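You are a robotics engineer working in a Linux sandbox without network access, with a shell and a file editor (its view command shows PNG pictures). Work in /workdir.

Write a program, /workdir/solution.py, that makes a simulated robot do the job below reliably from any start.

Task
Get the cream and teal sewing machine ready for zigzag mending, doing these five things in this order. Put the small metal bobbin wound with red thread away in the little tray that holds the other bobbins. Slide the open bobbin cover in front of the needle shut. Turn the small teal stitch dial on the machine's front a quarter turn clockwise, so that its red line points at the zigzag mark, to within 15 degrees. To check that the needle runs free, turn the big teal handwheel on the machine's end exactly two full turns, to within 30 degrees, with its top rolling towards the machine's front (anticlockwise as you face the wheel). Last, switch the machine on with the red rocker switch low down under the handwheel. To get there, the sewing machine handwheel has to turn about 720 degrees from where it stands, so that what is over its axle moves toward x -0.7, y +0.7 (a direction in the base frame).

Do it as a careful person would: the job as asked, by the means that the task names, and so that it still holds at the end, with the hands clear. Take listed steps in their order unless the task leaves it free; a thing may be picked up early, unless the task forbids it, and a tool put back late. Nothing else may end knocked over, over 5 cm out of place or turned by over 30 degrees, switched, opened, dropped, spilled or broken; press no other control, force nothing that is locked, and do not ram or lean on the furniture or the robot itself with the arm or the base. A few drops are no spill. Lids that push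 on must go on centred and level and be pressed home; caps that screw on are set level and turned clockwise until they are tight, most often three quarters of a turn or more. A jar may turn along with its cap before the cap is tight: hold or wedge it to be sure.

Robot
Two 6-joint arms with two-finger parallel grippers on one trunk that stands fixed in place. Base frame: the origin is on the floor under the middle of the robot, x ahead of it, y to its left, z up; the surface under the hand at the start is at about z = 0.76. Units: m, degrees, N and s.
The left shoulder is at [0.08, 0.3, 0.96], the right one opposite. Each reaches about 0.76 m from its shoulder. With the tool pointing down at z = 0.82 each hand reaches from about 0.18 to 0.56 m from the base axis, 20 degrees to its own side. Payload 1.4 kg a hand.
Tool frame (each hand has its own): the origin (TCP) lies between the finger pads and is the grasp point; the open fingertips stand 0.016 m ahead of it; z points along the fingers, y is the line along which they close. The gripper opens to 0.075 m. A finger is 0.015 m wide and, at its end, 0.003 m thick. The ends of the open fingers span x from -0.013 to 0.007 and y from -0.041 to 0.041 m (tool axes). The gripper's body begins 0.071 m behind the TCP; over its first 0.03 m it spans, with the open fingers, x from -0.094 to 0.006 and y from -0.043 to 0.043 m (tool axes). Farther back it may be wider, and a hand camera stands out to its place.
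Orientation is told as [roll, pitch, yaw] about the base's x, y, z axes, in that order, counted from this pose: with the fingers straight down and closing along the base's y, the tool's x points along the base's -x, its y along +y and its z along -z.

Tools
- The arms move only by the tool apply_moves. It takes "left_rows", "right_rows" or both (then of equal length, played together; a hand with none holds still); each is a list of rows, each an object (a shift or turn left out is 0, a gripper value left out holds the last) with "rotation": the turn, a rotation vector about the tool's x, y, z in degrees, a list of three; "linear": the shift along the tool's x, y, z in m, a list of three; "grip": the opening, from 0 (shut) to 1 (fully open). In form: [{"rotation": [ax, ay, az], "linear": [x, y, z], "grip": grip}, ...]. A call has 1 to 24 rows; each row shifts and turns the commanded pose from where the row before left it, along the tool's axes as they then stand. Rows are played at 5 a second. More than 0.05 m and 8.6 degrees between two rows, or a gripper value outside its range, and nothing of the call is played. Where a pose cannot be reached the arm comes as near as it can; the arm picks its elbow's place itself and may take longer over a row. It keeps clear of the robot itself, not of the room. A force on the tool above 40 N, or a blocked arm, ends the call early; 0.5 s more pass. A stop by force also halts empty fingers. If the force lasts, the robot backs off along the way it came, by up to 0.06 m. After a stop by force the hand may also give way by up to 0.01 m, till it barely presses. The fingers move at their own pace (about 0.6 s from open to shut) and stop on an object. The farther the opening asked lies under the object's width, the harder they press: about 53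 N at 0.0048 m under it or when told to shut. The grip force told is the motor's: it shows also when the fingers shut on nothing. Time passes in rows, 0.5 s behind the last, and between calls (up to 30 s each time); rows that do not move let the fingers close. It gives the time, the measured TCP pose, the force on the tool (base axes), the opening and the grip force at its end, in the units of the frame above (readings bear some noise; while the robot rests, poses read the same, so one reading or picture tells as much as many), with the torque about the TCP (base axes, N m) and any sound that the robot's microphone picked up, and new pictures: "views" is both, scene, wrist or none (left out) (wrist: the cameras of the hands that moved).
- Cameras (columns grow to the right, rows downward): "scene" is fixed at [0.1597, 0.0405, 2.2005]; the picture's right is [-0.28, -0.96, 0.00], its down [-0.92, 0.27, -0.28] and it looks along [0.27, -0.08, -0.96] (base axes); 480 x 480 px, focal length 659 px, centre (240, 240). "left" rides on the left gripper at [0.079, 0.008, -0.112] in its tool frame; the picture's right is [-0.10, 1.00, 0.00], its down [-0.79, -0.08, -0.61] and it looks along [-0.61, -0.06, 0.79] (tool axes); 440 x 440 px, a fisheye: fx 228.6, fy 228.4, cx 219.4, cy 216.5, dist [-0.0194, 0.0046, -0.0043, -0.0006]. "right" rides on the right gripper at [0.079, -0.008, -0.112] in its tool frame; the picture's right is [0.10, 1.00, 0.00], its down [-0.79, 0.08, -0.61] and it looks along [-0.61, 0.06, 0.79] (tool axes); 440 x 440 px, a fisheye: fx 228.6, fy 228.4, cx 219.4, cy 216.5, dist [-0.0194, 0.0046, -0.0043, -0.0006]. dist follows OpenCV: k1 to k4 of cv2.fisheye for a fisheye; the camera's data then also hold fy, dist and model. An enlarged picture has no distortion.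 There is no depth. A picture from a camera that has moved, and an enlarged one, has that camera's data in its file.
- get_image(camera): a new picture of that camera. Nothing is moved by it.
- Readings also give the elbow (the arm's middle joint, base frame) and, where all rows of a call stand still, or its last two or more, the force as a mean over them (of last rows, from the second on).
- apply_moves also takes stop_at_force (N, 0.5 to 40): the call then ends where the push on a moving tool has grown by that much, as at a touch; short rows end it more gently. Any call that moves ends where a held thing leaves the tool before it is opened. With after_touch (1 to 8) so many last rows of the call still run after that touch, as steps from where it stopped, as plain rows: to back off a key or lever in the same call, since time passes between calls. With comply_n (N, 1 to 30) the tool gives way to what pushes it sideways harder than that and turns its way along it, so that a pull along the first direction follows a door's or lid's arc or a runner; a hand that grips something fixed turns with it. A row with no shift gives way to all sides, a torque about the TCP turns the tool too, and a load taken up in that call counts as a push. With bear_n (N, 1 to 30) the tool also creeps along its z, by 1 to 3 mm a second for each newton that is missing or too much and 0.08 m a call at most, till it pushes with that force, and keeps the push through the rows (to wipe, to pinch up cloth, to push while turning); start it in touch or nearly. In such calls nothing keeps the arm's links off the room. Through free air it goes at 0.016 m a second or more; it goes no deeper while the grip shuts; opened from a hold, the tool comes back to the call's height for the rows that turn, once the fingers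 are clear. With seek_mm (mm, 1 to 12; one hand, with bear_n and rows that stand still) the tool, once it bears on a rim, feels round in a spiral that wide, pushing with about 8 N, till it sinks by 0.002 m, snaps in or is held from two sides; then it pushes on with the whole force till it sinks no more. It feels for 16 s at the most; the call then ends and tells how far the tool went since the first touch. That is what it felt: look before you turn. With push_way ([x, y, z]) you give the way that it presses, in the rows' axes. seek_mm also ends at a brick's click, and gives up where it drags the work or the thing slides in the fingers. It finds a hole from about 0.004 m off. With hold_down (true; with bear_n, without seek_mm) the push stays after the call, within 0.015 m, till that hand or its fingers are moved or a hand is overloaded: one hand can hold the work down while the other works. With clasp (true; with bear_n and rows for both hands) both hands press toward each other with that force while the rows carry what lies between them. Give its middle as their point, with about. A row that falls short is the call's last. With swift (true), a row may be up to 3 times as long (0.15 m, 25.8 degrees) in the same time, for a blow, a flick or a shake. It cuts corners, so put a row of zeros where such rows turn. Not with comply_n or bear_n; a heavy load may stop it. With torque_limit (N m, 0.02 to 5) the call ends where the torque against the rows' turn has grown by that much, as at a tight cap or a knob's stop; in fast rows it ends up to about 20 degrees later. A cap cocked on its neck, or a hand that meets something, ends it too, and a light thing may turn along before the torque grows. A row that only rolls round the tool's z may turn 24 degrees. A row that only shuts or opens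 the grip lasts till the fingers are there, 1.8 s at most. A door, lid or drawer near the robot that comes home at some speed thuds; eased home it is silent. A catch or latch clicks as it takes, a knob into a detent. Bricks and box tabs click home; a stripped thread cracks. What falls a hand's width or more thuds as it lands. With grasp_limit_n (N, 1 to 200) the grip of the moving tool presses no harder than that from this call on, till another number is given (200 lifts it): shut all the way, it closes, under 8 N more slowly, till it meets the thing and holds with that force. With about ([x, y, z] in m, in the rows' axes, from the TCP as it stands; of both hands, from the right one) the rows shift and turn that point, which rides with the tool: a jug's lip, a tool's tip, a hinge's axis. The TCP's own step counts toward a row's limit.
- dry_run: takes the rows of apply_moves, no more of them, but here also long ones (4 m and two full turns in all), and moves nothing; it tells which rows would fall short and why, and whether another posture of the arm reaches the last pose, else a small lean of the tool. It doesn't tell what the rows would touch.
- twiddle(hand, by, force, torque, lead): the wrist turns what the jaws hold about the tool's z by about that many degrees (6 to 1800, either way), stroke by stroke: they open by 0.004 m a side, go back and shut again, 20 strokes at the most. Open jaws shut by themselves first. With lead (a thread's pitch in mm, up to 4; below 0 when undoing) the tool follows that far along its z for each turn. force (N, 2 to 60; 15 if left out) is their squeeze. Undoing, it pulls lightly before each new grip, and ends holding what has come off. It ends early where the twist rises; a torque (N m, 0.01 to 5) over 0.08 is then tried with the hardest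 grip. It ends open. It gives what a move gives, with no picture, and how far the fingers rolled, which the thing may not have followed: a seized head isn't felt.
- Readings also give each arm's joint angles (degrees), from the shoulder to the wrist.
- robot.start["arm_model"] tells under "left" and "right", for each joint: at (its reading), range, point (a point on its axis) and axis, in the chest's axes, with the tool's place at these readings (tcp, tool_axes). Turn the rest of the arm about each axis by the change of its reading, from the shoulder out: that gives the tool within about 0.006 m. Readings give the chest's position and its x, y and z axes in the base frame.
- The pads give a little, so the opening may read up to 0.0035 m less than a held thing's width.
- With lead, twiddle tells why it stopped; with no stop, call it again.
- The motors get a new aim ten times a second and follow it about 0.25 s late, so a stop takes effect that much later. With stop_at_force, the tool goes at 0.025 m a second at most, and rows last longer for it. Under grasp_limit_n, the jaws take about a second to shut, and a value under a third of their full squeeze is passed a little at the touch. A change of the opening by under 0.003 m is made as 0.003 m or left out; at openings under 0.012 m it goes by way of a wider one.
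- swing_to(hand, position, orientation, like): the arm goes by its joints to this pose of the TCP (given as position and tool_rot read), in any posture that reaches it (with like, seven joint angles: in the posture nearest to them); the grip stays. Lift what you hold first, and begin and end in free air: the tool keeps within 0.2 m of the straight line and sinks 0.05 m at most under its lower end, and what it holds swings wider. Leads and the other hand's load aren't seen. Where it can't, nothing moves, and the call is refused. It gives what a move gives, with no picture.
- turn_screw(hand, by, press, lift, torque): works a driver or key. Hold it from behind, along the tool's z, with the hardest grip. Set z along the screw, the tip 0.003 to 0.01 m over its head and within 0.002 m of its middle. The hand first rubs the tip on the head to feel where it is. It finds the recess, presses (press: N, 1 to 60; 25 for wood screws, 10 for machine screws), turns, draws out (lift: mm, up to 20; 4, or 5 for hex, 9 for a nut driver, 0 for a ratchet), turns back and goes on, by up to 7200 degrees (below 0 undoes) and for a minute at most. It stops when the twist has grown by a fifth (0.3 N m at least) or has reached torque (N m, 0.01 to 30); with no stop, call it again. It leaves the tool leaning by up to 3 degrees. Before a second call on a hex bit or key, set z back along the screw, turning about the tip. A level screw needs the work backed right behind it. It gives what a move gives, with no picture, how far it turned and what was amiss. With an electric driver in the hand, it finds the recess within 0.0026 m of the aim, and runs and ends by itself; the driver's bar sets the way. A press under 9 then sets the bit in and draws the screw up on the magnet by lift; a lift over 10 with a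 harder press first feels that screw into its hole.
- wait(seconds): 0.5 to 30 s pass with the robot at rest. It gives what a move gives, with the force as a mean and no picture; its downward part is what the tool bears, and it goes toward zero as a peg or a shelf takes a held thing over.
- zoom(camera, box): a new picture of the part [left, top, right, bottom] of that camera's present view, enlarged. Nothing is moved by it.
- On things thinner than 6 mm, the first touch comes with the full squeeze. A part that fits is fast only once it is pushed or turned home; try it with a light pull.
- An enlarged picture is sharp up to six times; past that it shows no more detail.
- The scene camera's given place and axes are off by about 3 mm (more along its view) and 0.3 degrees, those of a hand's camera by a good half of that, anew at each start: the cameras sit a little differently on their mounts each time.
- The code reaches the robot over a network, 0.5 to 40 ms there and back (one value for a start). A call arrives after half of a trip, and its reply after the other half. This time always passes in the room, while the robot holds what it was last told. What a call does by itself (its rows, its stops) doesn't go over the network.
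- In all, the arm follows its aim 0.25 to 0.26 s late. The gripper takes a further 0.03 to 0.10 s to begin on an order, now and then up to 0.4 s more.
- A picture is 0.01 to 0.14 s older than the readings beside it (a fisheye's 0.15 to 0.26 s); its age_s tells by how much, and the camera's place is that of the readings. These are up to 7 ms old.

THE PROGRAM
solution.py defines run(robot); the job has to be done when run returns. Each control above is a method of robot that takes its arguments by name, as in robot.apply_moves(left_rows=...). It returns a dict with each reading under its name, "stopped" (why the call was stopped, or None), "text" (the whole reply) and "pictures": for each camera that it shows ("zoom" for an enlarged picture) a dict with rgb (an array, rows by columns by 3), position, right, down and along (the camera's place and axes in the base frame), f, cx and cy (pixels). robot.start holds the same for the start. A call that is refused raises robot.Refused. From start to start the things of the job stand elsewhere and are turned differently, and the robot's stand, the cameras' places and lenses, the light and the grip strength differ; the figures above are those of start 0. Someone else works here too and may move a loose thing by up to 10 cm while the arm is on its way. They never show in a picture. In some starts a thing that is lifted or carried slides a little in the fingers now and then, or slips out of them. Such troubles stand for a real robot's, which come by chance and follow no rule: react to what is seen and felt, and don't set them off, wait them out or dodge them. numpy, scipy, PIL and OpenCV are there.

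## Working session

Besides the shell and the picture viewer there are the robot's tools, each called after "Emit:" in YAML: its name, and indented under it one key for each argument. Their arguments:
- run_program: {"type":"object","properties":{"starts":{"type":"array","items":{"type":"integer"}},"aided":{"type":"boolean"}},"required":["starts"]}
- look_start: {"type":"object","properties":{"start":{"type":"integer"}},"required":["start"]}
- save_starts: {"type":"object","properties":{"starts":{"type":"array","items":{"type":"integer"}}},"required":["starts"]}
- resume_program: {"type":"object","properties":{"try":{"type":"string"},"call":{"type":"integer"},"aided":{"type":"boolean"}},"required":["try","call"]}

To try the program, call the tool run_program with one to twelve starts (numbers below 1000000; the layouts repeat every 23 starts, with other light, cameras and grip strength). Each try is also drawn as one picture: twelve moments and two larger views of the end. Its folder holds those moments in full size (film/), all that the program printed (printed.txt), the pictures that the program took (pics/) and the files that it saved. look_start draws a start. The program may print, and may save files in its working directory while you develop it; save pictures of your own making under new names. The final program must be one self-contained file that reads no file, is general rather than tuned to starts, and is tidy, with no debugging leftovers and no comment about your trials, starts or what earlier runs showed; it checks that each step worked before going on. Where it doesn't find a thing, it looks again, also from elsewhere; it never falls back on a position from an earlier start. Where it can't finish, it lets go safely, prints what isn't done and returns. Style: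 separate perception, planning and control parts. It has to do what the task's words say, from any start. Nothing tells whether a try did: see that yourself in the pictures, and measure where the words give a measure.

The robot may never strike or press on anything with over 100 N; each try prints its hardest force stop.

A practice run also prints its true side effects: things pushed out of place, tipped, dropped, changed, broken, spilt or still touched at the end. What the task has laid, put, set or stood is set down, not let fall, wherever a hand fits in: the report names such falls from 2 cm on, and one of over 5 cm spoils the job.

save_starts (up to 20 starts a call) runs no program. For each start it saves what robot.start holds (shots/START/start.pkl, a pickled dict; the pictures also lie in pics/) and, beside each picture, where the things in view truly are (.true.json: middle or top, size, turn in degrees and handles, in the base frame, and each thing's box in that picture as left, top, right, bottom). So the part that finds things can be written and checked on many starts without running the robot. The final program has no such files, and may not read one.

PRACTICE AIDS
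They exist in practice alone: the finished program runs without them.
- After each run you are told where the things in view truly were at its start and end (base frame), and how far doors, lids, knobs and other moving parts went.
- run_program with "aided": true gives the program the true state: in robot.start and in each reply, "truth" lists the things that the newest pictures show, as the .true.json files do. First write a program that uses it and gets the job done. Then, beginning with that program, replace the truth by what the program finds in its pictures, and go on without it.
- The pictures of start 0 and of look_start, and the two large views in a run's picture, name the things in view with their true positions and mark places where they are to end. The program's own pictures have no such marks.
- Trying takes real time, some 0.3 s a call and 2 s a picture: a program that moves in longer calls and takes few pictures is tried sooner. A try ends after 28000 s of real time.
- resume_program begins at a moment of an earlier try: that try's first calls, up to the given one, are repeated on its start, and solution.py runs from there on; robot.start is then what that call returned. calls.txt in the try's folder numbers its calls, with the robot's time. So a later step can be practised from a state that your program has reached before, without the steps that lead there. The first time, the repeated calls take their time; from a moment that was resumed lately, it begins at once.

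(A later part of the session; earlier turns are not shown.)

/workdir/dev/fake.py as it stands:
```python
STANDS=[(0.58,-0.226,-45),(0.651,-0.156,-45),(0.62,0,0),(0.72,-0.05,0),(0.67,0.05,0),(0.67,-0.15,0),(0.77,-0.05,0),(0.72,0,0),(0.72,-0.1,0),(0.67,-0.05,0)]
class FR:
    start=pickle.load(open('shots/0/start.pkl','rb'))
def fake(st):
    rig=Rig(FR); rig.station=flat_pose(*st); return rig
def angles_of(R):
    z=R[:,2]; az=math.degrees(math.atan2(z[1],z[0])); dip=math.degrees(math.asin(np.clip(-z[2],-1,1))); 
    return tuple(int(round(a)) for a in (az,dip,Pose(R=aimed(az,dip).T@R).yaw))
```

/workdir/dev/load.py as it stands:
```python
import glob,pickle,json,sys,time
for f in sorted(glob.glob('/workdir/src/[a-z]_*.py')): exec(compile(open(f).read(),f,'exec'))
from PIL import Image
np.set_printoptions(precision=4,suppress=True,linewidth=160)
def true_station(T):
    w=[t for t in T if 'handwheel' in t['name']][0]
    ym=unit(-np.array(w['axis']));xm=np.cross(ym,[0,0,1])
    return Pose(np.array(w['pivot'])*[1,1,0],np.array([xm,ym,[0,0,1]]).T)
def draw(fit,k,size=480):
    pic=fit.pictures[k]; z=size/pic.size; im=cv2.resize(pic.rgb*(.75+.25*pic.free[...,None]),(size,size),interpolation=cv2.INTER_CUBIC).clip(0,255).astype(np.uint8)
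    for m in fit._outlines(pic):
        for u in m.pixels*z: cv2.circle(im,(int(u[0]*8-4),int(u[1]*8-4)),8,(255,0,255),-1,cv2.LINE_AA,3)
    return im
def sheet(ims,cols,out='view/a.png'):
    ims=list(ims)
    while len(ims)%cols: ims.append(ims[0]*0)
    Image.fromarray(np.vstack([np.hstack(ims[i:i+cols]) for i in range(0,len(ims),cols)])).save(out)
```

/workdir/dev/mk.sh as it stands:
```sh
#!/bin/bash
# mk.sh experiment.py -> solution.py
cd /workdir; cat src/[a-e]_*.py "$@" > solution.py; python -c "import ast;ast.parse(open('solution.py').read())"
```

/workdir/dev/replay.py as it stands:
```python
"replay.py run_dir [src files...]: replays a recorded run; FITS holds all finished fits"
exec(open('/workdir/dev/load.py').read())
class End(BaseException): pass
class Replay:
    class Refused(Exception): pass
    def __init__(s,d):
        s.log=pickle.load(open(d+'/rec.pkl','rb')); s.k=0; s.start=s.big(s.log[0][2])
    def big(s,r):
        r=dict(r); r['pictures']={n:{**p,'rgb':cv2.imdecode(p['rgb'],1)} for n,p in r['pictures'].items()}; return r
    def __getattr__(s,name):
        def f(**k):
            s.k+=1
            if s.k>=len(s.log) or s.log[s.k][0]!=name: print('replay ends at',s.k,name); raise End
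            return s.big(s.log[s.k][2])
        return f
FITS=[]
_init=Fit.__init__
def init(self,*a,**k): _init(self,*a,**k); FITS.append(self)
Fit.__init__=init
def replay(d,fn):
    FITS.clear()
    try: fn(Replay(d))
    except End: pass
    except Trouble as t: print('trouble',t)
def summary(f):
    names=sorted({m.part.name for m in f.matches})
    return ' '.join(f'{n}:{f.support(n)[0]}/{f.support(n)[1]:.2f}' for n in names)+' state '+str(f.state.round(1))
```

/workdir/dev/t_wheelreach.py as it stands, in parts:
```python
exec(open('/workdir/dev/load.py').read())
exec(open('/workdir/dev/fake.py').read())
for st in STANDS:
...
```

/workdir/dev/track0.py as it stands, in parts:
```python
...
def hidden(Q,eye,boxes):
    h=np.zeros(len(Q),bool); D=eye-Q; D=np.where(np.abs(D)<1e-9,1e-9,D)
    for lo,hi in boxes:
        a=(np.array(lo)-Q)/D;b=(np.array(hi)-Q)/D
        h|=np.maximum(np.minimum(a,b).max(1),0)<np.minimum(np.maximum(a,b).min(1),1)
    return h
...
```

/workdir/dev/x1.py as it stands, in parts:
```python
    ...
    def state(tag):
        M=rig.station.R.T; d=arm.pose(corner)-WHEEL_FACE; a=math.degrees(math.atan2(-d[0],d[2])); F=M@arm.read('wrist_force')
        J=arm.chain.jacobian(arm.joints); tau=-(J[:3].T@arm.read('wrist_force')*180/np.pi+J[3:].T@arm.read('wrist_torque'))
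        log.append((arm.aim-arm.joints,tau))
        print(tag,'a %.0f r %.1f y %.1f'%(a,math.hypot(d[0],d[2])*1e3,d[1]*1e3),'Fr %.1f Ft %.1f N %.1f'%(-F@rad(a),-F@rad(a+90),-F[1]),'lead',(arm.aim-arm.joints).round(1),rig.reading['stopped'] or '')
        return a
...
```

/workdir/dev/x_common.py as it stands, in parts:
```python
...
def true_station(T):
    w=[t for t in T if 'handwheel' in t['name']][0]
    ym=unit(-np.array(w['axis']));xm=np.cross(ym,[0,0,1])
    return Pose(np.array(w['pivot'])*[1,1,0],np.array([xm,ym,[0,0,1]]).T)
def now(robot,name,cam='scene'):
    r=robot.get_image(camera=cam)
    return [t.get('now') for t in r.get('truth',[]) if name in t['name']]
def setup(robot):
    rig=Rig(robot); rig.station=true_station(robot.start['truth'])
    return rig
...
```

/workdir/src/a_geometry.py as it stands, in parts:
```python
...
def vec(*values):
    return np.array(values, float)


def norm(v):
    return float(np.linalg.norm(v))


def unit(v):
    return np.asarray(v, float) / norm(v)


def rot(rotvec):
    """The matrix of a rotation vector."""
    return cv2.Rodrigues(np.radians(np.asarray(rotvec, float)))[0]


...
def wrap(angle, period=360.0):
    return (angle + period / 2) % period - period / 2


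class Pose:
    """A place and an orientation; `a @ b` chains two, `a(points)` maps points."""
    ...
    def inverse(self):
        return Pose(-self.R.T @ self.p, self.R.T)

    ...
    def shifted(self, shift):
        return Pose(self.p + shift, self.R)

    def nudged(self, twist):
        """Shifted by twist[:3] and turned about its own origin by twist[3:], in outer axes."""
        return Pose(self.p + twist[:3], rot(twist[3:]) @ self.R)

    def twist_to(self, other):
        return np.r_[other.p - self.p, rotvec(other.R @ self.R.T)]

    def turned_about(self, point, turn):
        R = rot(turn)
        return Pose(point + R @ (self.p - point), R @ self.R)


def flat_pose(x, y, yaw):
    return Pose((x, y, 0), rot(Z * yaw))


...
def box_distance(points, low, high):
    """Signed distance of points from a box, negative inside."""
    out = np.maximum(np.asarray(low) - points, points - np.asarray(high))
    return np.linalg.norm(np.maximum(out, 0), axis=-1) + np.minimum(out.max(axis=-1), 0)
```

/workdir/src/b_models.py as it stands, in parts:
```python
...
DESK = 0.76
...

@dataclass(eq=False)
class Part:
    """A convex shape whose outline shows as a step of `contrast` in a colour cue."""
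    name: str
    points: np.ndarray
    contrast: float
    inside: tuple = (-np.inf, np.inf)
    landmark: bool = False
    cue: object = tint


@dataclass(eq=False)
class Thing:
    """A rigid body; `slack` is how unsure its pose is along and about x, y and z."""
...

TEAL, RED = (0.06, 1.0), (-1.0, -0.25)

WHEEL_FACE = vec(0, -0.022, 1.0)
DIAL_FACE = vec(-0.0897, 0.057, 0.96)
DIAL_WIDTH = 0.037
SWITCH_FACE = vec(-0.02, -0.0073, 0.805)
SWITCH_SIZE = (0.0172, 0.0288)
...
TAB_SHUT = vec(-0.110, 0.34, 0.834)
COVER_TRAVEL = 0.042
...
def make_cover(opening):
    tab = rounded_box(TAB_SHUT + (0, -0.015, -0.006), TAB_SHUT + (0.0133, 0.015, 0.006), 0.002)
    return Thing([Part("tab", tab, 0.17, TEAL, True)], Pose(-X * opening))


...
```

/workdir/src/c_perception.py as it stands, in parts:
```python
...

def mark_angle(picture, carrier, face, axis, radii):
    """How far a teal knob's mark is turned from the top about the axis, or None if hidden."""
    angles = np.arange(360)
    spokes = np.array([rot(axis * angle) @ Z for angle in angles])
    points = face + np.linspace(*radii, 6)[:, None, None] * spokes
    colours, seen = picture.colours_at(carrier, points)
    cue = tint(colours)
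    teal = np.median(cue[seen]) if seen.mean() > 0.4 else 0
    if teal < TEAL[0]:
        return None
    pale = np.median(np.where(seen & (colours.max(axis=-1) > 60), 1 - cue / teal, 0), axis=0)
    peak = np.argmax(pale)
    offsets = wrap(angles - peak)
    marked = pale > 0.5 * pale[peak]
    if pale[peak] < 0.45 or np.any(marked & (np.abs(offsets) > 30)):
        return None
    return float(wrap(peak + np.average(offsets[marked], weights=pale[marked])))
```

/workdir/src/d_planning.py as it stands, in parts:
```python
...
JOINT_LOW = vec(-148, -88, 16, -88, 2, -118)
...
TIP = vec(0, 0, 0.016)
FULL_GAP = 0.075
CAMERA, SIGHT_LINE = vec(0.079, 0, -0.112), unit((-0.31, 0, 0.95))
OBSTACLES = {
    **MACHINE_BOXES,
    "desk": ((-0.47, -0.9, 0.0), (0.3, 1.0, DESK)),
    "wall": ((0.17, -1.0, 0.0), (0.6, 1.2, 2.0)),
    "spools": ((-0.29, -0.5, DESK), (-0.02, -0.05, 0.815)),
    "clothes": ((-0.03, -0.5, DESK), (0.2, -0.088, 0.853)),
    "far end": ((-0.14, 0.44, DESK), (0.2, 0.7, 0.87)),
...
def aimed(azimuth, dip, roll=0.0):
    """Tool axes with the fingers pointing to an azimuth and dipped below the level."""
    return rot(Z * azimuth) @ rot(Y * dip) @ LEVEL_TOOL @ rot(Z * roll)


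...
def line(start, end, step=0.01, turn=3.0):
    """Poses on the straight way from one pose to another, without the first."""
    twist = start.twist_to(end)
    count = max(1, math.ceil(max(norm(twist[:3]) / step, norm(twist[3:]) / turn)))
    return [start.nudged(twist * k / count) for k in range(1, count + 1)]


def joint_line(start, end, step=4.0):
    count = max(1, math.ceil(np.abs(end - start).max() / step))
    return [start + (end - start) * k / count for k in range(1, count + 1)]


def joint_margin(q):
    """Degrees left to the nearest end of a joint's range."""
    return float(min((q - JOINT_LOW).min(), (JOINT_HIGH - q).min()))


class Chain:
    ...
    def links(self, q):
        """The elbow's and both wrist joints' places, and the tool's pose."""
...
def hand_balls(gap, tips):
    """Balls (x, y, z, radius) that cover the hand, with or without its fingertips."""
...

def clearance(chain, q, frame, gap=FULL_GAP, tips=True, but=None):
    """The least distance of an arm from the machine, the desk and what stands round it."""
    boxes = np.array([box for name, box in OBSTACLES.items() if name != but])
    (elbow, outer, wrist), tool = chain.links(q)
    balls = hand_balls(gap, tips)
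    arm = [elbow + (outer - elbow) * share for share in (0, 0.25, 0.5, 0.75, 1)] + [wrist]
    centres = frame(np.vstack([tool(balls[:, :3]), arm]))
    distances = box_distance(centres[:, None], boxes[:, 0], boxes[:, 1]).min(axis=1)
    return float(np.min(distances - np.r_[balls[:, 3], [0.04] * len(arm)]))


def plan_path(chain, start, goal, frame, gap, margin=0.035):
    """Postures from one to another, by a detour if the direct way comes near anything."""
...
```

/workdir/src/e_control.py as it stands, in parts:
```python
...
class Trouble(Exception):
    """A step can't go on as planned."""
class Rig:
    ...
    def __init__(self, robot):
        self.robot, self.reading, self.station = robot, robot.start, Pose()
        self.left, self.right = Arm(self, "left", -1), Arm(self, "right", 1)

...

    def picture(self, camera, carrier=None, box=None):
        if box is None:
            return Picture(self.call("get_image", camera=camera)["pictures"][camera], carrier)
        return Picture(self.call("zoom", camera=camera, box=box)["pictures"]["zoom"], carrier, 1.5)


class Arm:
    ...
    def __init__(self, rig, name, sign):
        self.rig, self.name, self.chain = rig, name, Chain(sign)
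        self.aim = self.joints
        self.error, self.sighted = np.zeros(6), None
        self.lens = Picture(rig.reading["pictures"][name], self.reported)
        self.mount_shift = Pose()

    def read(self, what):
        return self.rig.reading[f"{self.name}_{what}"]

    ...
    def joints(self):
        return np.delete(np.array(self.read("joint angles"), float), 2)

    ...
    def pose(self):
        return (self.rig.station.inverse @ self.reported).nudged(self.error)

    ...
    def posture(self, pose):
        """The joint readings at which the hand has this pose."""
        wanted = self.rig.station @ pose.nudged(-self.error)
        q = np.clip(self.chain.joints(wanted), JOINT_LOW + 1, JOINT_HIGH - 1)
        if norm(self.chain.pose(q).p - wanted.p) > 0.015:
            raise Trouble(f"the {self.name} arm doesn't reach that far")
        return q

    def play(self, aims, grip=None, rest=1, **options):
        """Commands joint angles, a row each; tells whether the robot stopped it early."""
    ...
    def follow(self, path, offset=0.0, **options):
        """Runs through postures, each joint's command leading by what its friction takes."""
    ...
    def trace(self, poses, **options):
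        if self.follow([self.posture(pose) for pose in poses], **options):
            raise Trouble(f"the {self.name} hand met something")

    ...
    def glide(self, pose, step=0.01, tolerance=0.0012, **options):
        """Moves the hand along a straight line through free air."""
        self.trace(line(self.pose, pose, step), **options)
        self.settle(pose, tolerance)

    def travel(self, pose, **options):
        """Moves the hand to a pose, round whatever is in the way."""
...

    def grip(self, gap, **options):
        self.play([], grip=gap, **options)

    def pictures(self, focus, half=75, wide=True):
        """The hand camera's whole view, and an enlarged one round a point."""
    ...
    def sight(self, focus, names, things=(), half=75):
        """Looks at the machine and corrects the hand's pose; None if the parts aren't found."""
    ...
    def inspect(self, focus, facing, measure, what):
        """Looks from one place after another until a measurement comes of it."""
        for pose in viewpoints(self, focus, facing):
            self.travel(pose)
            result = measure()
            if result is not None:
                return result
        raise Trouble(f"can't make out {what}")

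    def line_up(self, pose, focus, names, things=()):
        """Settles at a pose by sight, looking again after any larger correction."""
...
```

```bash
cd /workdir; python - <<'E'
p='src/b_models.py'; s=open(p).read()
s=s.replace('''WHEEL_FACE = vec(0, -0.022, 1.0)
DIAL_FACE = vec(-0.0897, 0.057, 0.96)
DIAL_WIDTH = 0.037
''','''WHEEL = Knob("wheel", vec(0, -0.022, 1.0), Y, -Y, 0.022, 0.071, (0.021, 0.029))
DIAL = Knob("dial", vec(-0.0897, 0.057, 0.96), X, X, 0.019, 0.037, (0.008, 0.014))
''')
s=s.replace('''TEAL, RED =''','''@dataclass(eq=False)
class Knob:
    """A round teal control that is to be turned about `axis`; its face bears a radial mark."""
    name: str
    face: np.ndarray
    inward: np.ndarray
    axis: np.ndarray
    height: float
    width: float
    mark_radii: tuple


TEAL, RED =''')
open(p,'w').write(s)
p='src/c_perception.py'; s=open(p).read()
s=s.replace('''def mark_angle(picture, carrier, face, axis, radii):
    """How far a teal knob's mark is turned from the top about the axis, or None if hidden."""''','''def mark_angle(picture, carrier, knob):
    """How far a knob's mark is turned from the top, or None if it is hidden."""''').replace("rot(axis * angle)","rot(knob.axis * angle)").replace("face + np.linspace(*radii, 6)","knob.face + np.linspace(*knob.mark_radii, 6)")
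open(p,'w').write(s)

p='src/d_planning.py'; s=open(p).read()
a=s.index('def clearance(')
s=s[:a]+'''class Room:
    """Where the machine stands in the base frame, and the boxes to keep clear of."""

    def __init__(self, station):
        self.station, self.boxes = station, dict(OBSTACLES)

    def clearance(self, chain, q, gap=FULL_GAP, tips=True, but=None):
        boxes = np.array([box for name, box in self.boxes.items() if name != but])
        (elbow, outer, wrist), tool = chain.links(q)
        balls = hand_balls(gap, tips)
        arm = [elbow + (outer - elbow) * share for share in (0, 0.25, 0.5, 0.75, 1)] + [wrist]
        centres = self.station.inverse(np.vstack([tool(balls[:, :3]), arm]))
        distances = box_distance(centres[:, None], boxes[:, 0], boxes[:, 1]).min(axis=1)
        return float(np.min(distances - np.r_[balls[:, 3], [0.04] * len(arm)]))

    def strain(self, chain, poses, space, **hand):
        """What it costs to work near the joints' ends or nearer than `space` to anything."""
        postures = [chain.joints(self.station @ pose) for pose in poses]
        margin = min(map(joint_margin, postures))
        if margin < 4:
            return np.inf
        least = min(self.clearance(chain, q, **hand) for q in postures)
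        if least < 0.2 * space:
            return np.inf
        elbow = min(q[2] for q in postures) - JOINT_LOW[2]
        return 60 * (max(0, 1 - margin / 15) ** 2 + max(0, 1 - elbow / 30) ** 2
                     + 2 * max(0, 1 - least / space) ** 2)

    def path(self, chain, start, goal, gap, margin=0.035):
        """Postures from one to another, by a detour if the direct way comes near anything."""
        def detours(q):
            tool, front = chain.pose(q), self.station.R @ -X
            shifts = (0.06 * Z, -0.06 * tool.R @ Z, 0.12 * Z - 0.06 * tool.R @ Z,
                      0.08 * Z + 0.12 * front, 0.2 * Z + 0.1 * front)
            options = [chain.joints(tool.shifted(shift)) for shift in shifts]
            return [[]] + [[option] for option in options if joint_margin(option) > 2]

        def length(stops):
            return np.abs(np.diff(stops, axis=0)).max(axis=1).sum()

        needed = min(margin, *(self.clearance(chain, q, gap) - 0.003 for q in (start, goal)))
        routes = [[start, *first, *last, goal] for first in detours(start) for last in detours(goal)]
        best = (-np.inf, None)
        for stops in sorted(routes, key=length):
            path = sum((joint_line(a, b) for a, b in zip(stops, stops[1:])), [])
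            least = min(self.clearance(chain, q, gap) for q in path)
            if least >= needed:
                return path
            best = max(best, (least, path), key=lambda option: option[0])
        return best[1] if best[0] > 0.4 * needed else None


def ranked(options, cost):
    """The options of finite cost, the cheapest first."""
    costs = [cost(option) for option in options]
    return [options[k] for k in np.argsort(costs) if np.isfinite(costs[k])]


def distinct(poses, apart, most=4):
    """The first poses that are turned well apart from each other."""
    kept = []
    for pose in poses:
        if len(kept) < most and all(norm(other.twist_to(pose)[3:]) > apart for other in kept):
            kept.append(pose)
    return kept


def angle_between(a, b):
    return math.degrees(math.acos(np.clip(unit(a) @ unit(b), -1, 1)))


def viewpoints(room, chain, joints, focus, facing, distance=0.2):
    """Hand poses from which the camera sees a point from about one side, the best first."""
    def cost(pose):
        slant = angle_between(-facing, pose.R @ SIGHT_LINE)
        way = np.abs(chain.joints(room.station @ pose) - joints).max()
        return np.inf if slant > 55 else slant + 0.1 * way + room.strain(chain, [pose], 0.05)

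    turns = itertools.product(range(-60, 91, 15), range(-15, 91, 15), range(-90, 91, 45))
    views = [Pose(focus - R @ (CAMERA + distance * SIGHT_LINE), R)
             for R in itertools.starmap(aimed, turns)]
    return distinct(ranked(views, cost), 28)


def pushing_poses(room, chain, point, way, travel, but=None):
    """Hand poses that set the shut fingertips on a point to push it, the best first."""
    def cost(pose):
        slant = angle_between(way, pose.R @ Z)
        if slant > 60:
            return np.inf
        stages = [pose.shifted(way * along) for along in (-0.02, 0, travel + 0.004)]
        return slant + room.strain(chain, stages, 0.025, gap=0, tips=False, but=but)

    heading = round(math.degrees(math.atan2(way[1], way[0])))
    turns = itertools.product(range(heading - 55, heading + 56, 5), range(0, 51, 5),
                              range(-105, 106, 15))
    poses = [Pose(point - R @ leading_corner(R, way), R) for R in itertools.starmap(aimed, turns)]
    return distinct(ranked(poses, cost), 15)


def leading_corner(R, way):
    """The point of the fingertips' edge that is foremost along a way, in tool axes."""
    return TIP + X * 0.006 * np.clip(5 * way @ R @ X, -1, 1)


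@dataclass(eq=False)
class KnobGrip:
    """A pinch across a knob, tilted off its axis, and the angles between which it can turn."""
    knob: Knob
    tilt: float
    first: float = 0.0
    last: float = 0.0

    def pose(self, angle, back=0.0):
        inward, pad = self.knob.inward, vec(-0.002, 0, 0.004)
        R = np.array([-Z, np.cross(Z, inward), inward]).T @ rot(Y * -self.tilt)
        ahead = max(inward @ R @ (TIP + X * x - pad) for x in (-0.006, 0.006))
        centre = self.knob.face + inward * (self.knob.height - 0.005 - ahead)
        return self.turned(Pose(centre - R @ (pad + Z * back), R), angle)

    def turned(self, pose, angle):
        return pose.turned_about(self.knob.face, self.knob.axis * angle)


def knob_grips(room, chain, knob, wanted=100):
    """Ways to pinch a knob with their costs; long strokes, small tilts and ease cost least."""
    options, angles = [], np.arange(-200, 201, 5)
    for tilt in range(-30, 71, 10):
        costs = [room.strain(chain, [KnobGrip(knob, tilt).pose(angle)], 0.02, tips=False,
                             but=knob.name) for angle in angles]
        for first, last in itertools.combinations(range(len(angles)), 2):
            span, worst = angles[last] - angles[first], max(costs[first:last + 1])
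            if 20 <= span <= wanted and worst < 60:
                options.append((0.3 * abs(tilt) + 0.4 * worst - span,
                                KnobGrip(knob, tilt, angles[first], angles[last])))
    best = {}
    for cost, grip in sorted(options, key=lambda option: option[0]):
        best.setdefault(grip.tilt, (cost, grip))
    return list(best.values())
'''
open(p,'w').write(s)

p='src/e_control.py'; s=open(p).read()
s=s.replace("self.robot, self.reading, self.station = robot, robot.start, Pose()","self.robot, self.reading, self.room = robot, robot.start, Room(Pose())")
s=s.replace("self.rig.station","self.rig.room.station")
s=s.replace('''plan_path(self.chain, self.joints, self.posture(pose), self.rig.room.station.inverse,
                         self.gap)''','''self.rig.room.path(self.chain, self.joints, self.posture(pose), self.gap)''')
s=s.replace("viewpoints(self, focus, facing)","viewpoints(self.rig.room, self.chain, self.joints, focus, facing)")
s=s.replace('''LOST = ''','''JOINT_STIFFNESS = vec(80, 80, 80, 15, 15, 15)
LINK_GIVE = 0.0003
LOST = ''')
s+='''
    def press(self, pose, force):
        """Holds the hand at a pose while its fingertips push with a force."""
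        q = self.posture(pose.shifted(LINK_GIVE * force))
        force = self.rig.room.station.R @ force
        jacobian = self.chain.jacobian(q)
        torques = (np.degrees(jacobian[:3].T @ force)
                   + jacobian[3:].T @ np.cross(self.chain.pose(q).R @ TIP, force))
        aim = q + np.degrees(torques / JOINT_STIFFNESS)
        if self.play(joint_line(self.aim, aim, 1.0), rest=2):
            raise Trouble(f"the {self.name} hand was stopped while pushing")
'''
open(p,'w').write(s)
E
cat > src/f_job.py <<'E'

# --------------------------------------------------------------------------------------
# The job
# --------------------------------------------------------------------------------------

class TurnKnob:
    """Turns a knob in strokes, and keeps count of its angle by the mark on its face."""
    BATCH, SLACK, STAND_OFF = 255.0, 4.0, 0.055

    def __init__(self, rig, knob, goal, tolerance, arms):
        self.rig, self.knob, self.goal, self.tolerance, self.arms = rig, knob, goal, tolerance, arms
        self.arm = self.grip = self.mark = None
        self.turned = self.uncounted = 0.0

    def read_mark(self):
        arm, knob = self.arm, self.knob
        if angle_between(knob.face - arm.pose(CAMERA), knob.inward) > 68:
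            return None
        fit = arm.sight(knob.face, [knob.name])
        return fit and mark_angle(fit.pictures[-1], arm.pose, knob)

    def count(self):
        mark = None if self.mark is None else self.read_mark()
        if mark is None:
            mark = self.arm.inspect(self.knob.face, -self.knob.inward, self.read_mark,
                                    f"the mark on the {self.knob.name}")
        if self.mark is not None:
            self.turned += self.uncounted / 2 + wrap(mark - self.mark - self.uncounted / 2)
        print('count',round(self.turned,1),round(self.uncounted,1),self.rig.reading['clock'])
        self.mark, self.uncounted = mark, 0.0

    def take_hold(self):
        self.arm.grip(0, grasp_limit_n=25)
        if abs(self.arm.gap - self.knob.width) > 0.005:
            raise Trouble(f"the fingers missed the {self.knob.name}")

    def feel_stroke(self, size):
        """Turns in short steps, each from where the knob holds the hand; gives the postures."""
        arm, first = self.arm, self.arm.pose
        track, steps = [arm.joints], math.ceil(abs(size) / 16)
        for k in range(1, steps + 1):
            step = size * k / steps - first.twist_to(arm.pose)[3:] @ self.knob.axis
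            arm.trace([self.grip.turned(arm.pose, step * share) for share in (1 / 3, 2 / 3, 1)])
            track += joint_line(track[-1], arm.joints, 5.0)
            print('  F',arm.read('wrist_force'),((self.grip.turned(first,size*k/steps).inverse(arm.pose.p))*1000).round(1),self.rig.reading.get('sound',''))
        return track

    def turn(self, by):
        arm, grip, knob = self.arm, self.grip, self.knob
        strokes = math.ceil(abs(by) / (grip.last - grip.first - self.SLACK))
        size = by / strokes + math.copysign(self.SLACK, by)
        start = (grip.first + grip.last - size) / 2
        arm.travel(grip.pose(start, self.STAND_OFF), grip=FULL_GAP)
        arm.line_up(grip.pose(start, self.STAND_OFF), knob.face, [knob.name])
        arm.glide(grip.pose(start), tolerance=0.002)
        track = None
        for _ in range(strokes):
            if track:
                arm.follow(track[::-1])
            self.take_hold()
            self.uncounted += size
            if track:
                arm.follow(track)
                print('  F',arm.read('wrist_force'),arm.gap)
            else:
                track = self.feel_stroke(size)
            arm.grip(FULL_GAP)
        arm.withdraw(self.STAND_OFF)

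    def do(self, attempt):
        options = [(cost, arm, grip) for arm in self.arms
                   for cost, grip in knob_grips(self.rig.room, arm.chain, self.knob)]
        if not options:
            raise Trouble(f"the {self.knob.name} is out of reach")
        options.sort(key=lambda option: option[0])
        _, self.arm, self.grip = options[attempt % len(options)]
        print(self.arm.name,self.grip.tilt,self.grip.first,self.grip.last)
        self.rig.make_way_for(self.arm)
        self.count()
        for _ in range(7):
            lack = self.goal - self.turned
            if abs(lack) < self.tolerance:
                return
            self.turn(lack / math.ceil(abs(lack) / self.BATCH))
            self.count()
        raise Trouble(f"the {self.knob.name} doesn't follow the hand")
E
python - <<'E'
p='/workdir/src/e_control.py'; s=open(p).read()
s=s.replace('''    def grip(self''','''    def withdraw(self, distance):
        self.trace(line(self.pose, self.pose @ Pose(-Z * distance)))

    def park(self):
        if np.abs(self.joints - self.rest).max() > 10:
            self.travel((self.rig.room.station.inverse @ self.chain.pose(self.rest)).nudged(self.error))

    def grip(self''')
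s=s.replace('''        self.aim = self.joints
        self.error''','''        self.aim = self.joints
        self.rest = self.chain.joints(Pose((0.3, -0.38 * sign, 1.04), aimed(0, 60)))
        self.error''')
s=s.replace('''    def picture(self, camera''','''    def make_way_for(self, arm):
        (self.left if arm is self.right else self.right).park()

    def picture(self, camera''')
open(p,'w').write(s)
p='/workdir/dev/x_common.py'; s=open(p).read()
s=s.replace("rig.station=true_station(robot.start['truth'])","rig.room=Room(true_station(robot.start['truth']))\n    for arm in (rig.left,rig.right): arm.trace(line(arm.pose,arm.pose.shifted(.08*Z),.025))")
open(p,'w').write(s)
p='/workdir/dev/fake.py'; s=open(p).read()
s=s.replace("rig.station=flat_pose(*st)","rig.room=Room(flat_pose(*st)); rig.room.boxes['tray']=((-.33,.32,.76),(-.17,.42,.777))")
open(p,'w').write(s)
E
sed -i 's/\[a-e\]/[a-z]/' dev/mk.sh
cat > dev/t_plan.py <<'E'
exec(open('/workdir/dev/load.py').read())
exec(open('/workdir/dev/fake.py').read())
for st in STANDS:
    rig=fake(st); R=rig.room; print(st); t=time.time()
    for k,a in ((WHEEL,rig.right),(DIAL,rig.right),(DIAL,rig.left)):
        print('  ',k.name,a.name,[(round(c),g.tilt,int(g.first),int(g.last)) for c,g in knob_grips(R,a.chain,k)[:3]])
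    t1=time.time()
    for n,a,P,w,tr,but in (('cover',rig.left,TAB_SHUT-X*COVER_TRAVEL,X,COVER_TRAVEL,'cover'),('cover R',rig.right,TAB_SHUT-X*COVER_TRAVEL,X,COVER_TRAVEL,'cover'),('switch',rig.right,SWITCH_FACE+Z*.008,Y,.003,None)):
        print('  ',n,[(angles_of(p.R),round(joint_margin(a.chain.joints(R.station@p.shifted(w*tr)))),round(1e3*R.clearance(a.chain,a.chain.joints(R.station@p.shifted(w*tr)),0,False,but))) for p in pushing_poses(R,a.chain,P,w,tr,but)[:3]])
    print('   t',round(t1-t,1),round(time.time()-t1,1))
E
python dev/t_plan.py
```

```text
(0.58, -0.226, -45)
   wheel right [(-100, 0, -100, 0), (-97, -10, -95, 5), (-94, -20, -60, 40)]
   dial right [(-95, -10, 0, 100), (-94, -20, -10, 90), (-92, 20, -175, -75)]
   dial left [(-100, 0, -100, 0), (-97, -10, -100, 0), (-97, 10, -100, 0)]
   cover [((0, 5, 75), 39, 22), ((0, 5, 90), 25, 22), ((5, 5, -75), 34, 23)]
   cover R []
   switch [((50, 40, 45), 57, 15), ((50, 45, 60), 58, 10)]
   t 0.4 3.0
(0.651, -0.156, -45)
   wheel right [(-100, 0, -100, 0), (-97, -10, -100, 0), (-95, 10, -110, -10)]
   dial right [(-96, -10, 25, 125), (-93, 10, -140, -40), (-93, 20, -145, -45)]
   dial left [(-100, 0, -100, 0), (-97, -10, -100, 0), (-97, 10, -100, 0)]
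   cover [((10, 10, 90), 23, 30), ((15, 10, 75), 27, 29), ((25, 5, 90), 27, 24)]
   cover R []
   switch [((50, 40, 45), 67, 15), ((50, 45, 60), 53, 10)]
   t 0.4 2.7
(0.62, 0, 0)
   wheel right [(-97, 0, 5, 105), (-97, -10, 15, 115), (-96, 10, -115, -15)]
   dial right [(-100, 0, -100, 0), (-97, -10, -95, 5), (-97, 10, -105, -5)]
   dial left [(-100, 0, -80, 20), (-97, -10, -85, 15), (-94, -20, -85, 15)]
   cover [((-5, 20, -45), 24, 32), ((10, 20, -30), 22, 24), ((-10, 20, 45), 22, 24)]
   cover R [((45, 5, 60), 11, 11), ((40, 10, 90), 11, 12), ((40, 10, 105), 10, 13)]
   switch [((50, 40, 45), 56, 15), ((50, 45, 60), 47, 10)]
   t 0.4 3.1
(0.72, -0.05, 0)
   wheel right [(-62, -30, 55, 135), (-58, -20, 60, 130), (-54, 60, -125, -50)]
   dial right [(-100, 0, -100, 0), (-97, -10, -100, 0), (-97, 10, -100, 0)]
   dial left [(-100, 0, -100, 0), (-97, -10, -100, 0), (-97, 10, -100, 0)]
   cover [((0, 15, -45), 25, 25), ((0, 15, 60), 24, 27), ((0, 15, -60), 24, 35)]
   cover R []
   switch [((40, 35, 45), 24, 9)]
   t 0.4 3.0
(0.67, 0.05, 0)
   wheel right [(-73, -20, 45, 135), (-72, -30, 45, 135), (-70, 50, -130, -40)]
   dial right [(-100, 0, -100, 0), (-97, -10, -45, 55), (-97, 10, -105, -5)]
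   dial left [(-100, 0, -95, 5), (-97, -10, -90, 10), (-94, -20, -90, 10)]
   cover [((-5, 15, -60), 22, 29), ((0, 20, -90), 27, 30), ((0, 20, -45), 32, 38)]
   cover R []
   switch [((45, 35, 45), 32, 9)]
   t 0.4 3.1
(0.67, -0.15, 0)
   wheel right [(-63, 30, -125, -50), (-61, -20, 45, 115), (-60, 40, -135, -55)]
   dial right [(-100, 0, -100, 0), (-97, -10, -100, 0), (-94, -20, -95, 5)]
   dial left [(-100, 0, -100, 0), (-97, -10, -100, 0), (-97, 10, -100, 0)]
   cover [((5, 15, 60), 24, 26), ((5, 15, 75), 23, 37), ((10, 15, 105), 23, 34)]
   cover R [((0, 5, 75), 34, 22), ((0, 5, 90), 21, 22), ((0, 15, 60), 36, 27)]
   switch [((50, 40, 45), 43, 15), ((50, 45, 60), 31, 10)]
   t 0.4 3.7
(0.77, -0.05, 0)
   wheel right [(-15, 70, -110, -65), (-6, -30, 80, 105), (-3, 60, -100, -70)]
   dial right [(-100, 0, -100, 0), (-97, -10, -45, 55), (-97, 10, -100, 0)]
   dial left [(-100, 0, -100, 0), (-97, -10, -100, 0), (-97, 10, -100, 0)]
   cover [((-5, 10, -60), 24, 29), ((5, 10, 75), 23, 29), ((0, 15, 60), 33, 27)]
   cover R []
   switch []
   t 0.4 3.1
(0.72, 0, 0)
   wheel right [(-55, -30, 60, 130), (-49, -20, 65, 125), (-45, 60, -120, -55)]
   dial right [(-100, 0, -100, 0), (-97, -10, -60, 40), (-97, 10, -100, 0)]
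   dial left [(-100, 0, -100, 0), (-97, -10, -100, 0), (-97, 10, -100, 0)]
   cover [((0, 15, -60), 25, 35), ((0, 15, -45), 26, 25), ((0, 15, -75), 24, 33)]
   cover R []
   switch []
   t 0.4 3.1
(0.72, -0.1, 0)
   wheel right [(-63, -30, 55, 130), (-59, -20, 60, 130), (-53, 60, -125, -50)]
   dial right [(-100, 0, -100, 0), (-97, -10, -100, 0), (-97, 10, -100, 0)]
   dial left [(-100, 0, -100, 0), (-97, -10, -100, 0), (-97, 10, -100, 0)]
   cover [((0, 15, 60), 26, 27), ((0, 15, -45), 25, 25), ((0, 15, 75), 25, 38)]
   cover R [((25, 10, 90), 24, 30), ((25, 5, 75), 23, 23), ((25, 10, 105), 9, 26)]
   switch [((40, 35, 45), 31, 9)]
   t 0.4 3.3
(0.67, -0.05, 0)
   wheel right [(-91, -10, 35, 135), (-87, -20, 40, 140), (-76, 40, -135, -35)]
   dial right [(-100, 0, -100, 0), (-97, -10, -100, 0), (-97, 10, -105, -5)]
   dial left [(-100, 0, -100, 0), (-97, -10, -100, 0), (-97, 10, 5, 105)]
   cover [((0, 20, -60), 26, 35), ((0, 20, 60), 26, 39), ((0, 20, 75), 24, 46)]
   cover R [((30, 10, 90), 21, 26), ((30, 5, 75), 20, 23), ((30, 10, 105), 9, 25)]
   switch [((50, 40, 45), 36, 15), ((50, 45, 60), 22, 10)]
   t 0.4 3.3
```

```bash
cd /workdir; cat > dev/t_clutter.py <<'E'
exec(open('/workdir/dev/load.py').read())
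import collections
D=collections.defaultdict(set)
for s in range(23):
    T=[]
    for c in ('scene','left','right'): T+=json.load(open(f'shots/{s}/pics/000_{c}.true.json'))['things']
    S=true_station(T)
    for t in T:
        if 'centre' in t and 'size' in t and 'bobbin' not in t['name']:
            D[t['name']].add((tuple(S.inverse(t['centre'])[:2].round(2).tolist()),tuple(t['size']),round(t['yaw']-S.yaw)%180,tuple(t['foot_top_z'])))
        if 'now' in t: D[t['name']].add(t['now'])
for k,v in D.items(): print(k,len(v),sorted(v)[:7])
E
python dev/t_clutter.py
```

```text
sewing machine bobbin cover 1 [0.042]
sewing machine stitch dial 1 [0.0]
sewing machine handwheel 1 [-0.0]
sewing machine power switch 1 [-7.0]
folded top 1 [((0.08, -0.18), (0.169, 0.192, 0.019), 96, (0.826, 0.845))]
folded shirt 1 [((0.08, -0.19), (0.179, 0.192, 0.027), 97, (0.8, 0.826))]
folded jeans 1 [((0.07, -0.18), (0.172, 0.192, 0.04), 95, (0.76, 0.8))]
thread spool 3 [((-0.26, -0.17), (0.029, 0.028, 0.052), 0, (0.76, 0.812)), ((-0.26, -0.07), (0.029, 0.028, 0.052), 0, (0.76, 0.812)), ((-0.24, -0.12), (0.029, 0.028, 0.052), 0, (0.76, 0.812))]
sewing desk right top drawer 1 [0.0]
```

```bash
cd /workdir; python - <<'E'
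p='src/d_planning.py'; s=open(p).read()
s=s.replace('''    "spools": ((-0.29, -0.5, DESK), (-0.02, -0.05, 0.815)),
    "clothes": ((-0.03, -0.5, DESK), (0.2, -0.088, 0.853)),''','''    "spools": ((-0.29, -0.3, DESK), (-0.21, -0.05, 0.814)),
    "pin cushion": ((-0.21, -0.3, DESK), (-0.02, -0.16, 0.803)),
    "clothes": ((-0.025, -0.4, DESK), (0.2, -0.088, 0.847)),''')
s=s.replace("if slant > 60:","if slant > 66:").replace("range(heading - 55, heading + 56, 5)","range(heading - 65, heading + 66, 5)")
open(p,'w').write(s)
E
cat > dev/t_sw.py <<'E'
exec(open('/workdir/dev/load.py').read())
exec(open('/workdir/dev/fake.py').read())
for st in STANDS:
    rig=fake(st); R=rig.room; a=rig.right; P=SWITCH_FACE+Z*.008
    print(st,[(angles_of(p.R),round(angle_between(Y,p.R@Z)),round(joint_margin(a.chain.joints(R.station@p))),round(1e3*R.clearance(a.chain,a.chain.joints(R.station@p),0,False))) for p in pushing_poses(R,a.chain,P,Y,0)])
E
python dev/t_sw.py
```

```text
(0.58, -0.226, -45) [((45, 25, 30), 50, 39, 17), ((50, 35, 45), 51, 51, 16), ((60, 20, -105), 36, 12, 15), ((60, 45, 60), 52, 62, 14)]
(0.651, -0.156, -45) [((45, 25, 30), 50, 52, 17), ((50, 35, 45), 51, 68, 16), ((60, 20, -105), 36, 15, 15), ((60, 45, 60), 52, 62, 14)]
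(0.62, 0, 0) [((45, 25, 30), 50, 61, 17), ((50, 35, 45), 51, 63, 16), ((60, 45, 60), 52, 36, 14), ((35, 30, 45), 60, 66, 16)]
(0.72, -0.05, 0) [((45, 25, 30), 50, 41, 17), ((40, 35, 45), 58, 25, 18), ((30, 20, 30), 62, 55, 12), ((45, 30, 15), 52, 38, 12)]
(0.67, 0.05, 0) [((45, 25, 30), 50, 51, 17), ((50, 35, 45), 51, 27, 16), ((35, 30, 45), 60, 50, 16), ((30, 20, 30), 62, 57, 12)]
(0.67, -0.15, 0) [((45, 25, 30), 50, 50, 17), ((50, 35, 45), 51, 50, 16), ((55, 45, 60), 55, 19, 16), ((35, 30, 45), 60, 61, 16)]
(0.77, -0.05, 0) [((35, 20, 30), 57, 24, 12), ((35, 25, 15), 59, 18, 13), ((25, 15, 45), 66, 40, 11)]
(0.72, 0, 0) [((45, 25, 30), 50, 33, 17), ((40, 30, 45), 56, 27, 14), ((30, 20, 30), 62, 50, 12), ((45, 30, 15), 52, 28, 12)]
(0.72, -0.1, 0) [((45, 25, 30), 50, 45, 17), ((45, 35, 45), 55, 22, 17), ((30, 20, 30), 62, 57, 12), ((30, 30, 45), 64, 51, 16)]
(0.67, -0.05, 0) [((45, 25, 30), 50, 60, 17), ((50, 35, 45), 51, 46, 16), ((50, 45, 60), 57, 23, 16), ((35, 30, 45), 60, 62, 16)]
```

```bash
cd /workdir; cat > dev/x3.py <<'E'

def push(arm, pose, way, travel, most=24):
    force, along = 2.0, 0.0
    while force <= most:
        arm.press(pose.shifted(way * along), way * force)
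        d = arm.tip - pose(TIP); gone = way @ d - LINK_GIVE * force
        t=arm.rig.reading['text']; extra=[l for l in t.split('\n') if 'click' in l or 'sound' in l or 'hear' in l]
        print(' N',force,'along',round(along*1e3),'d',(d*1e3).round(1),'F',(arm.rig.room.station.R.T@arm.read('wrist_force')).round(1),extra, [k for k in arm.rig.reading if 'sound' in k or 'hear' in k])
        if extra: break
        if gone < along - 0.003 or along >= travel:
            force += 3
        along = min(max(along, gone + 0.006), travel)
    arm.press(pose.shifted(way * along), way * 0.0)

def main(robot):
    rig=setup(robot)
    arm=rig.left; rig.make_way_for(arm); rig.room.boxes['tray']=((-.33,.32,.76),(-.17,.42,.777))
    P=TAB_SHUT-X*COVER_TRAVEL; pose=pushing_poses(rig.room,arm.chain,P,X,COVER_TRAVEL,'cover')[0]
    cover=[replace(make_cover(COVER_TRAVEL),slack=(.002,0,0,0,0,0))]
    arm.travel(pose@Pose(-.06*Z)); arm.line_up(pose@Pose(-.03*Z),P,['tab'],cover)
    arm.glide(pose.shifted(-.008*X),grip=0); f=arm.sight(P,['tab'],cover); print(f and f.state.round(1),(arm.tip-pose(TIP))*1e3); arm.glide(pose.shifted(-.004*X))
    push(arm,pose,X,COVER_TRAVEL,14); arm.withdraw(.05); arm.grip(FULL_GAP)
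    f=arm.sight(TAB_SHUT,['tab'],[replace(make_cover(0),slack=(.01,0,0,0,0,0))]); print(f and (f.pose(f.things[1]).p,f.covariance[-1,-1]**.5*10),now(robot,'cover','left'))
    TurnKnob(rig,DIAL,90,5,[rig.left,rig.right]).do(0); print(now(robot,'dial'))
    arm=rig.right; rig.make_way_for(arm)
    P=SWITCH_FACE+vec(0,-.001,.008); pose=pushing_poses(rig.room,arm.chain,P,Y,0)[0]
    arm.travel(pose@Pose(-.08*Z)); arm.line_up(pose@Pose(-.04*Z),P,['switch'])
    arm.glide(pose@Pose(-.012*Z),grip=0); f=arm.sight(P,['switch']); print(f and f.state.round(1)); arm.glide(pose.shifted(-.003*Y))
    push(arm,pose,Y,.002,30); arm.withdraw(.04); arm.sight(P,['switch'],half=45); print(now(robot,'switch','right'))
    arm.withdraw(.04); arm.grip(FULL_GAP)
    for v in viewpoints(rig.room,arm.chain,arm.joints,P,unit((-1,-.6,.3)))[:2]:
        arm.travel(v); arm.sight(P,['switch'],half=45)
    arm.park()
E
dev/mk.sh dev/x_common.py dev/x3.py
```

```text
(no output)
```

Emit:
run_program:
  starts: [21]
  aided: true

```text
start 21: the program ran to its end; ended at 134 s after 95 calls; force stops 0; side effects: none; picture: runs/012_start21/film.png
truly, at the start (base frame, m): bobbin middle [0.443, 0.195, 0.766], turned 89.0 degrees; bobbin tray top [0.42, 0.32, 0.763], turned 180.0 degrees; sewing machine bobbin cover middle [0.543, 0.29, 0.837], slid to 0.042 (shut 0.0, open 0.042); sewing machine stitch dial middle [0.59, 0.007, 0.96], turned to 0.0 degrees (shut 0.0, open 180.0); sewing machine handwheel middle [0.67, -0.062, 1.0], turned to -0.0 degrees (shut 0.0, open 360.0); sewing machine power switch middle [0.65, -0.054, 0.805], turned to -7.0 degrees (shut -7.0, open 7.0); bobbin middle [0.369, 0.3, 0.77], turned 90.0 degrees; bobbin middle [0.403, 0.34,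 0.77], turned 90.0 degrees; bobbin middle [0.437, 0.3, 0.77], turned 90.0 degrees; bobbin middle [0.369, 0.34, 0.77], turned 90.0 degrees; bobbin tray middle [0.42, 0.32, 0.766], turned 180.0 degrees; thread spool middle [0.412, -0.22, 0.786], turned -180.0 degrees; bobbin middle [0.437, 0.34, 0.77], turned 90.0 degrees; bobbin middle [0.471, 0.3, 0.77], turned 90.0 degrees; bobbin middle [0.471, 0.34, 0.77], turned 90.0 degrees; thread spool middle [0.432, -0.17, 0.786], turned -180.0 degrees
truly, at the end (base frame, m): bobbin middle [0.443, 0.195, 0.766], turned 89.0 degrees; bobbin tray top [0.42, 0.32, 0.763], turned 180.0 degrees; sewing machine bobbin cover middle [0.585, 0.29, 0.837], slid to 0.0 (shut 0.0, open 0.042); sewing machine stitch dial middle [0.59, 0.007, 0.96], turned to 89.8 degrees (shut 0.0, open 180.0); sewing machine handwheel middle [0.67, -0.062, 1.0], turned to -0.0 degrees (shut 0.0, open 360.0); sewing machine power switch middle [0.65, -0.054, 0.805], turned to 7.0 degrees (shut -7.0, open 7.0); bobbin middle [0.369, 0.34, 0.77], turned 90.0 degrees; bobbin middle [0.369, 0.3, 0.77], turned 90.0 degrees; bobbin middle [0.403, 0.34, 0.77], turned 90.0 degrees; bobbin middle [0.437, 0.34, 0.77], turned 90.0 degrees; bobbin tray middle [0.42, 0.32, 0.766], turned 180.0 degrees; bobbin middle [0.437, 0.3, 0.77], turned 90.0 degrees; thread spool middle [0.412, -0.22, 0.786], turned -180.0 degrees; bobbin middle [0.471, 0.34, 0.77], turned 90.0 degrees; bobbin middle [0.471, 0.3, 0.77], turned 90.0 degrees; sewing machine start button middle [0.612, 0.288, 0.95], slid to -0.0 (shut 0.0, open 0.002)
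truly, parts that move: sewing machine bobbin cover slides from 0 (shut) to 42 (open) mm: 42 at the start, -0 to 42 on the way, 0 at the end; sewing machine stitch dial turns from 0 (shut) to 180 (open) degrees: 0 at the start, 0 to 93.8 on the way, 89.8 at the end; sewing machine handwheel turns from 0 (shut) to 360 (open) degrees: -0 at the start, -0 to -0 on the way, -0 at the end; sewing machine power switch turns from -7 (shut) to 7 (open) degrees: -7 at the start, -7 to 7 on the way, 7 at the end; sewing machine start button slides from 0 (shut) to 2 (open) mm: -0 at the start, -0 to -0 on the way, -0 at the end; sewing machine speed slider slides from 0 (shut) to 50 (open) mm: 0 at the start, 0 to 0 on the way, 0 at the end; sewing machine needle bar slides from 0 (shut) to 11 (open) mm: 0 at the start, 0 to 0 on the way, 0 at the end; sewing machine presser foot slides from 0 (shut) to 12 (open) mm: 12 at the start, 12 to 12 on the way, 12 at the end
[ 0.2 -4.2 -0.5  2.3 -0.6  5.1  2.3] [ -7.6738 -10.1996  -0.9272]
 N 2.0 along 0 d [-1.7 -0.7  0.4] F [-4.2  0.1  1.5] [] []
 N 2.0 along 4 d [-0.9 -0.4 -2.9] F [-5.9  0.1  1.4] [] []
 N 5.0 along 5 d [ 6.8 -0.7  3.5] F [-4.6 -1.6  0.3] [] []
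 N 5.0 along 11 d [14.  -1.3  6.9] F [-5.3 -0.5  2. ] [] []
 N 5.0 along 19 d [21.1 -1.4  6.8] F [-6.1 -1.1  2.3] [] []
 N 5.0 along 26 d [27.6 -1.4  7. ] F [-6.2 -1.   1.6] [] []
 N 5.0 along 32 d [35.5 -1.4  6.8] F [-6.9  0.6  2.5] [] []
 N 5.0 along 40 d [42.3 -1.3  7. ] F [-8.1  0.5  3.1] ['heard: thud'] ['heard']
(array([0.0099, 0.    , 0.    ]), np.float64(1.3908132689660095)) [0.0]
left 0 -100 0
count 0.0 0.0 48.1
  F [-3.3, 0.8, -0.7] [ 0.2 -1.  -0.3] 
  F [-1.7, 1.1, -2.8] [ 1.2 -3.  -1.4] 
  F [-2.2, 1.7, -3.1] [ 0.9 -4.3 -2. ] 
  F [-4.2, 2.7, -0.8] [ 0.2 -5.4 -2.4] 
  F [-2.9, 2.8, -0.5] [-1.  -6.2 -2.7] 
  F [-4.5, 4.5, 1.0] [-2.4 -6.4 -2.7] 
count 87.6 94.0 78.4
[89.6]
[ 0.1  0.1 -0.1  0.3 -0.6 -0.2]
 N 2.0 along 0 d [-0.6  0.2  1.5] F [ 0.6 -2.1  0. ] [] []
 N 2.0 along 2 d [-0.3  0.5  1.1] F [-2.9 -3.2  0.4] [] []
 N 5.0 along 2 d [-0.6  2.   1.6] F [-0.4 -5.5 -0.3] [] []
 N 8.0 along 2 d [-1.1  5.5  1.9] F [-3.9 -7.6  0.1] ['heard: click'] ['heard']
[7.0]
```

```bash
cd /workdir; cat > dev/r1.py <<'E'
exec(open('/workdir/dev/replay.py').read())
exec(open('dev/x_common.py').read()); exec(open(sys.argv[1]).read())
ims=[]
import io,contextlib
with contextlib.redirect_stdout(io.StringIO()): replay(sys.argv[2],main)
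for k,f in enumerate(FITS): print(k,summary(f))
for k in sys.argv[3:]: ims+=[draw(FITS[int(k)],j,400) for j in range(len(FITS[int(k)].pictures))]
if ims: sheet(ims,4)
E
python dev/r1.py dev/x3.py runs/012_start21 0 1 2 3 -3 -2
```

```text
0 button:17/0.85 display:0/0.00 head:13/0.30 tab:74/0.97 state [-0.1  1.3  0.8 -0.4 -0.9 -1.8  4.5]
1 button:11/0.79 head:8/0.24 tab:71/0.89 state [-1.9  0.3  1.  -0.3  1.3 -1.8  5. ]
2 button:15/1.00 head:20/0.43 tab:57/1.00 state [ 0.2 -4.2 -0.5  2.3 -0.6  5.1  2.3]
3 button:11/1.00 head:12/0.40 tab:70/0.97 state [ 1.7  3.1 -0.6 -0.2 -1.  -3.8  1. ]
4 dial:82/0.93 display:87/0.97 head:7/0.78 ring:8/0.89 slider:4/0.44 switch:0/0.00 wheel:30/0.91 state [-1.3 -1.2 -0.6  0.3  0.6  2.3]
5 dial:70/0.73 display:50/0.94 head:7/0.88 switch:10/0.48 wheel:47/0.68 state [-0.1 -0.4  0.5  0.1 -0.2 -0.1]
6 button:5/0.56 dial:55/0.57 display:66/0.99 head:17/0.65 slider:11/0.73 wheel:30/0.94 state [ 0.3  0.4 -0.4 -0.1 -0.1  0.1]
7 button:0/0.00 dial:32/0.97 display:27/0.90 head:15/0.62 slider:0/0.00 switch:53/0.70 state [ 0.  -0.   0.1  0.3  0.9 -0.8]
8 button:0/0.00 dial:18/0.95 display:27/0.82 head:13/0.59 slider:1/0.10 switch:54/0.66 state [-0.  -0.1 -0.3  0.1  0.2  0.2]
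9 button:1/0.14 dial:34/0.85 display:31/0.84 head:12/0.57 slider:7/0.64 switch:46/0.68 state [ 0.1  0.1 -0.1  0.3 -0.6 -0.2]
10 button:0/0.00 dial:36/0.95 display:25/0.74 head:12/0.52 slider:7/0.70 switch:46/0.59 state [-0.3  1.4 -0.6  0.2  0.1  0.3]
11 dial:11/0.85 display:47/0.98 switch:24/0.31 wheel:13/0.35 state [ 0.2 -0.5  0.1  0.4 -0.7 -0.1]
12 display:8/0.50 switch:73/0.90 wheel:17/0.71 state [ 0.1 -0.1 -0.7  0.6 -0.2  0.1]
```

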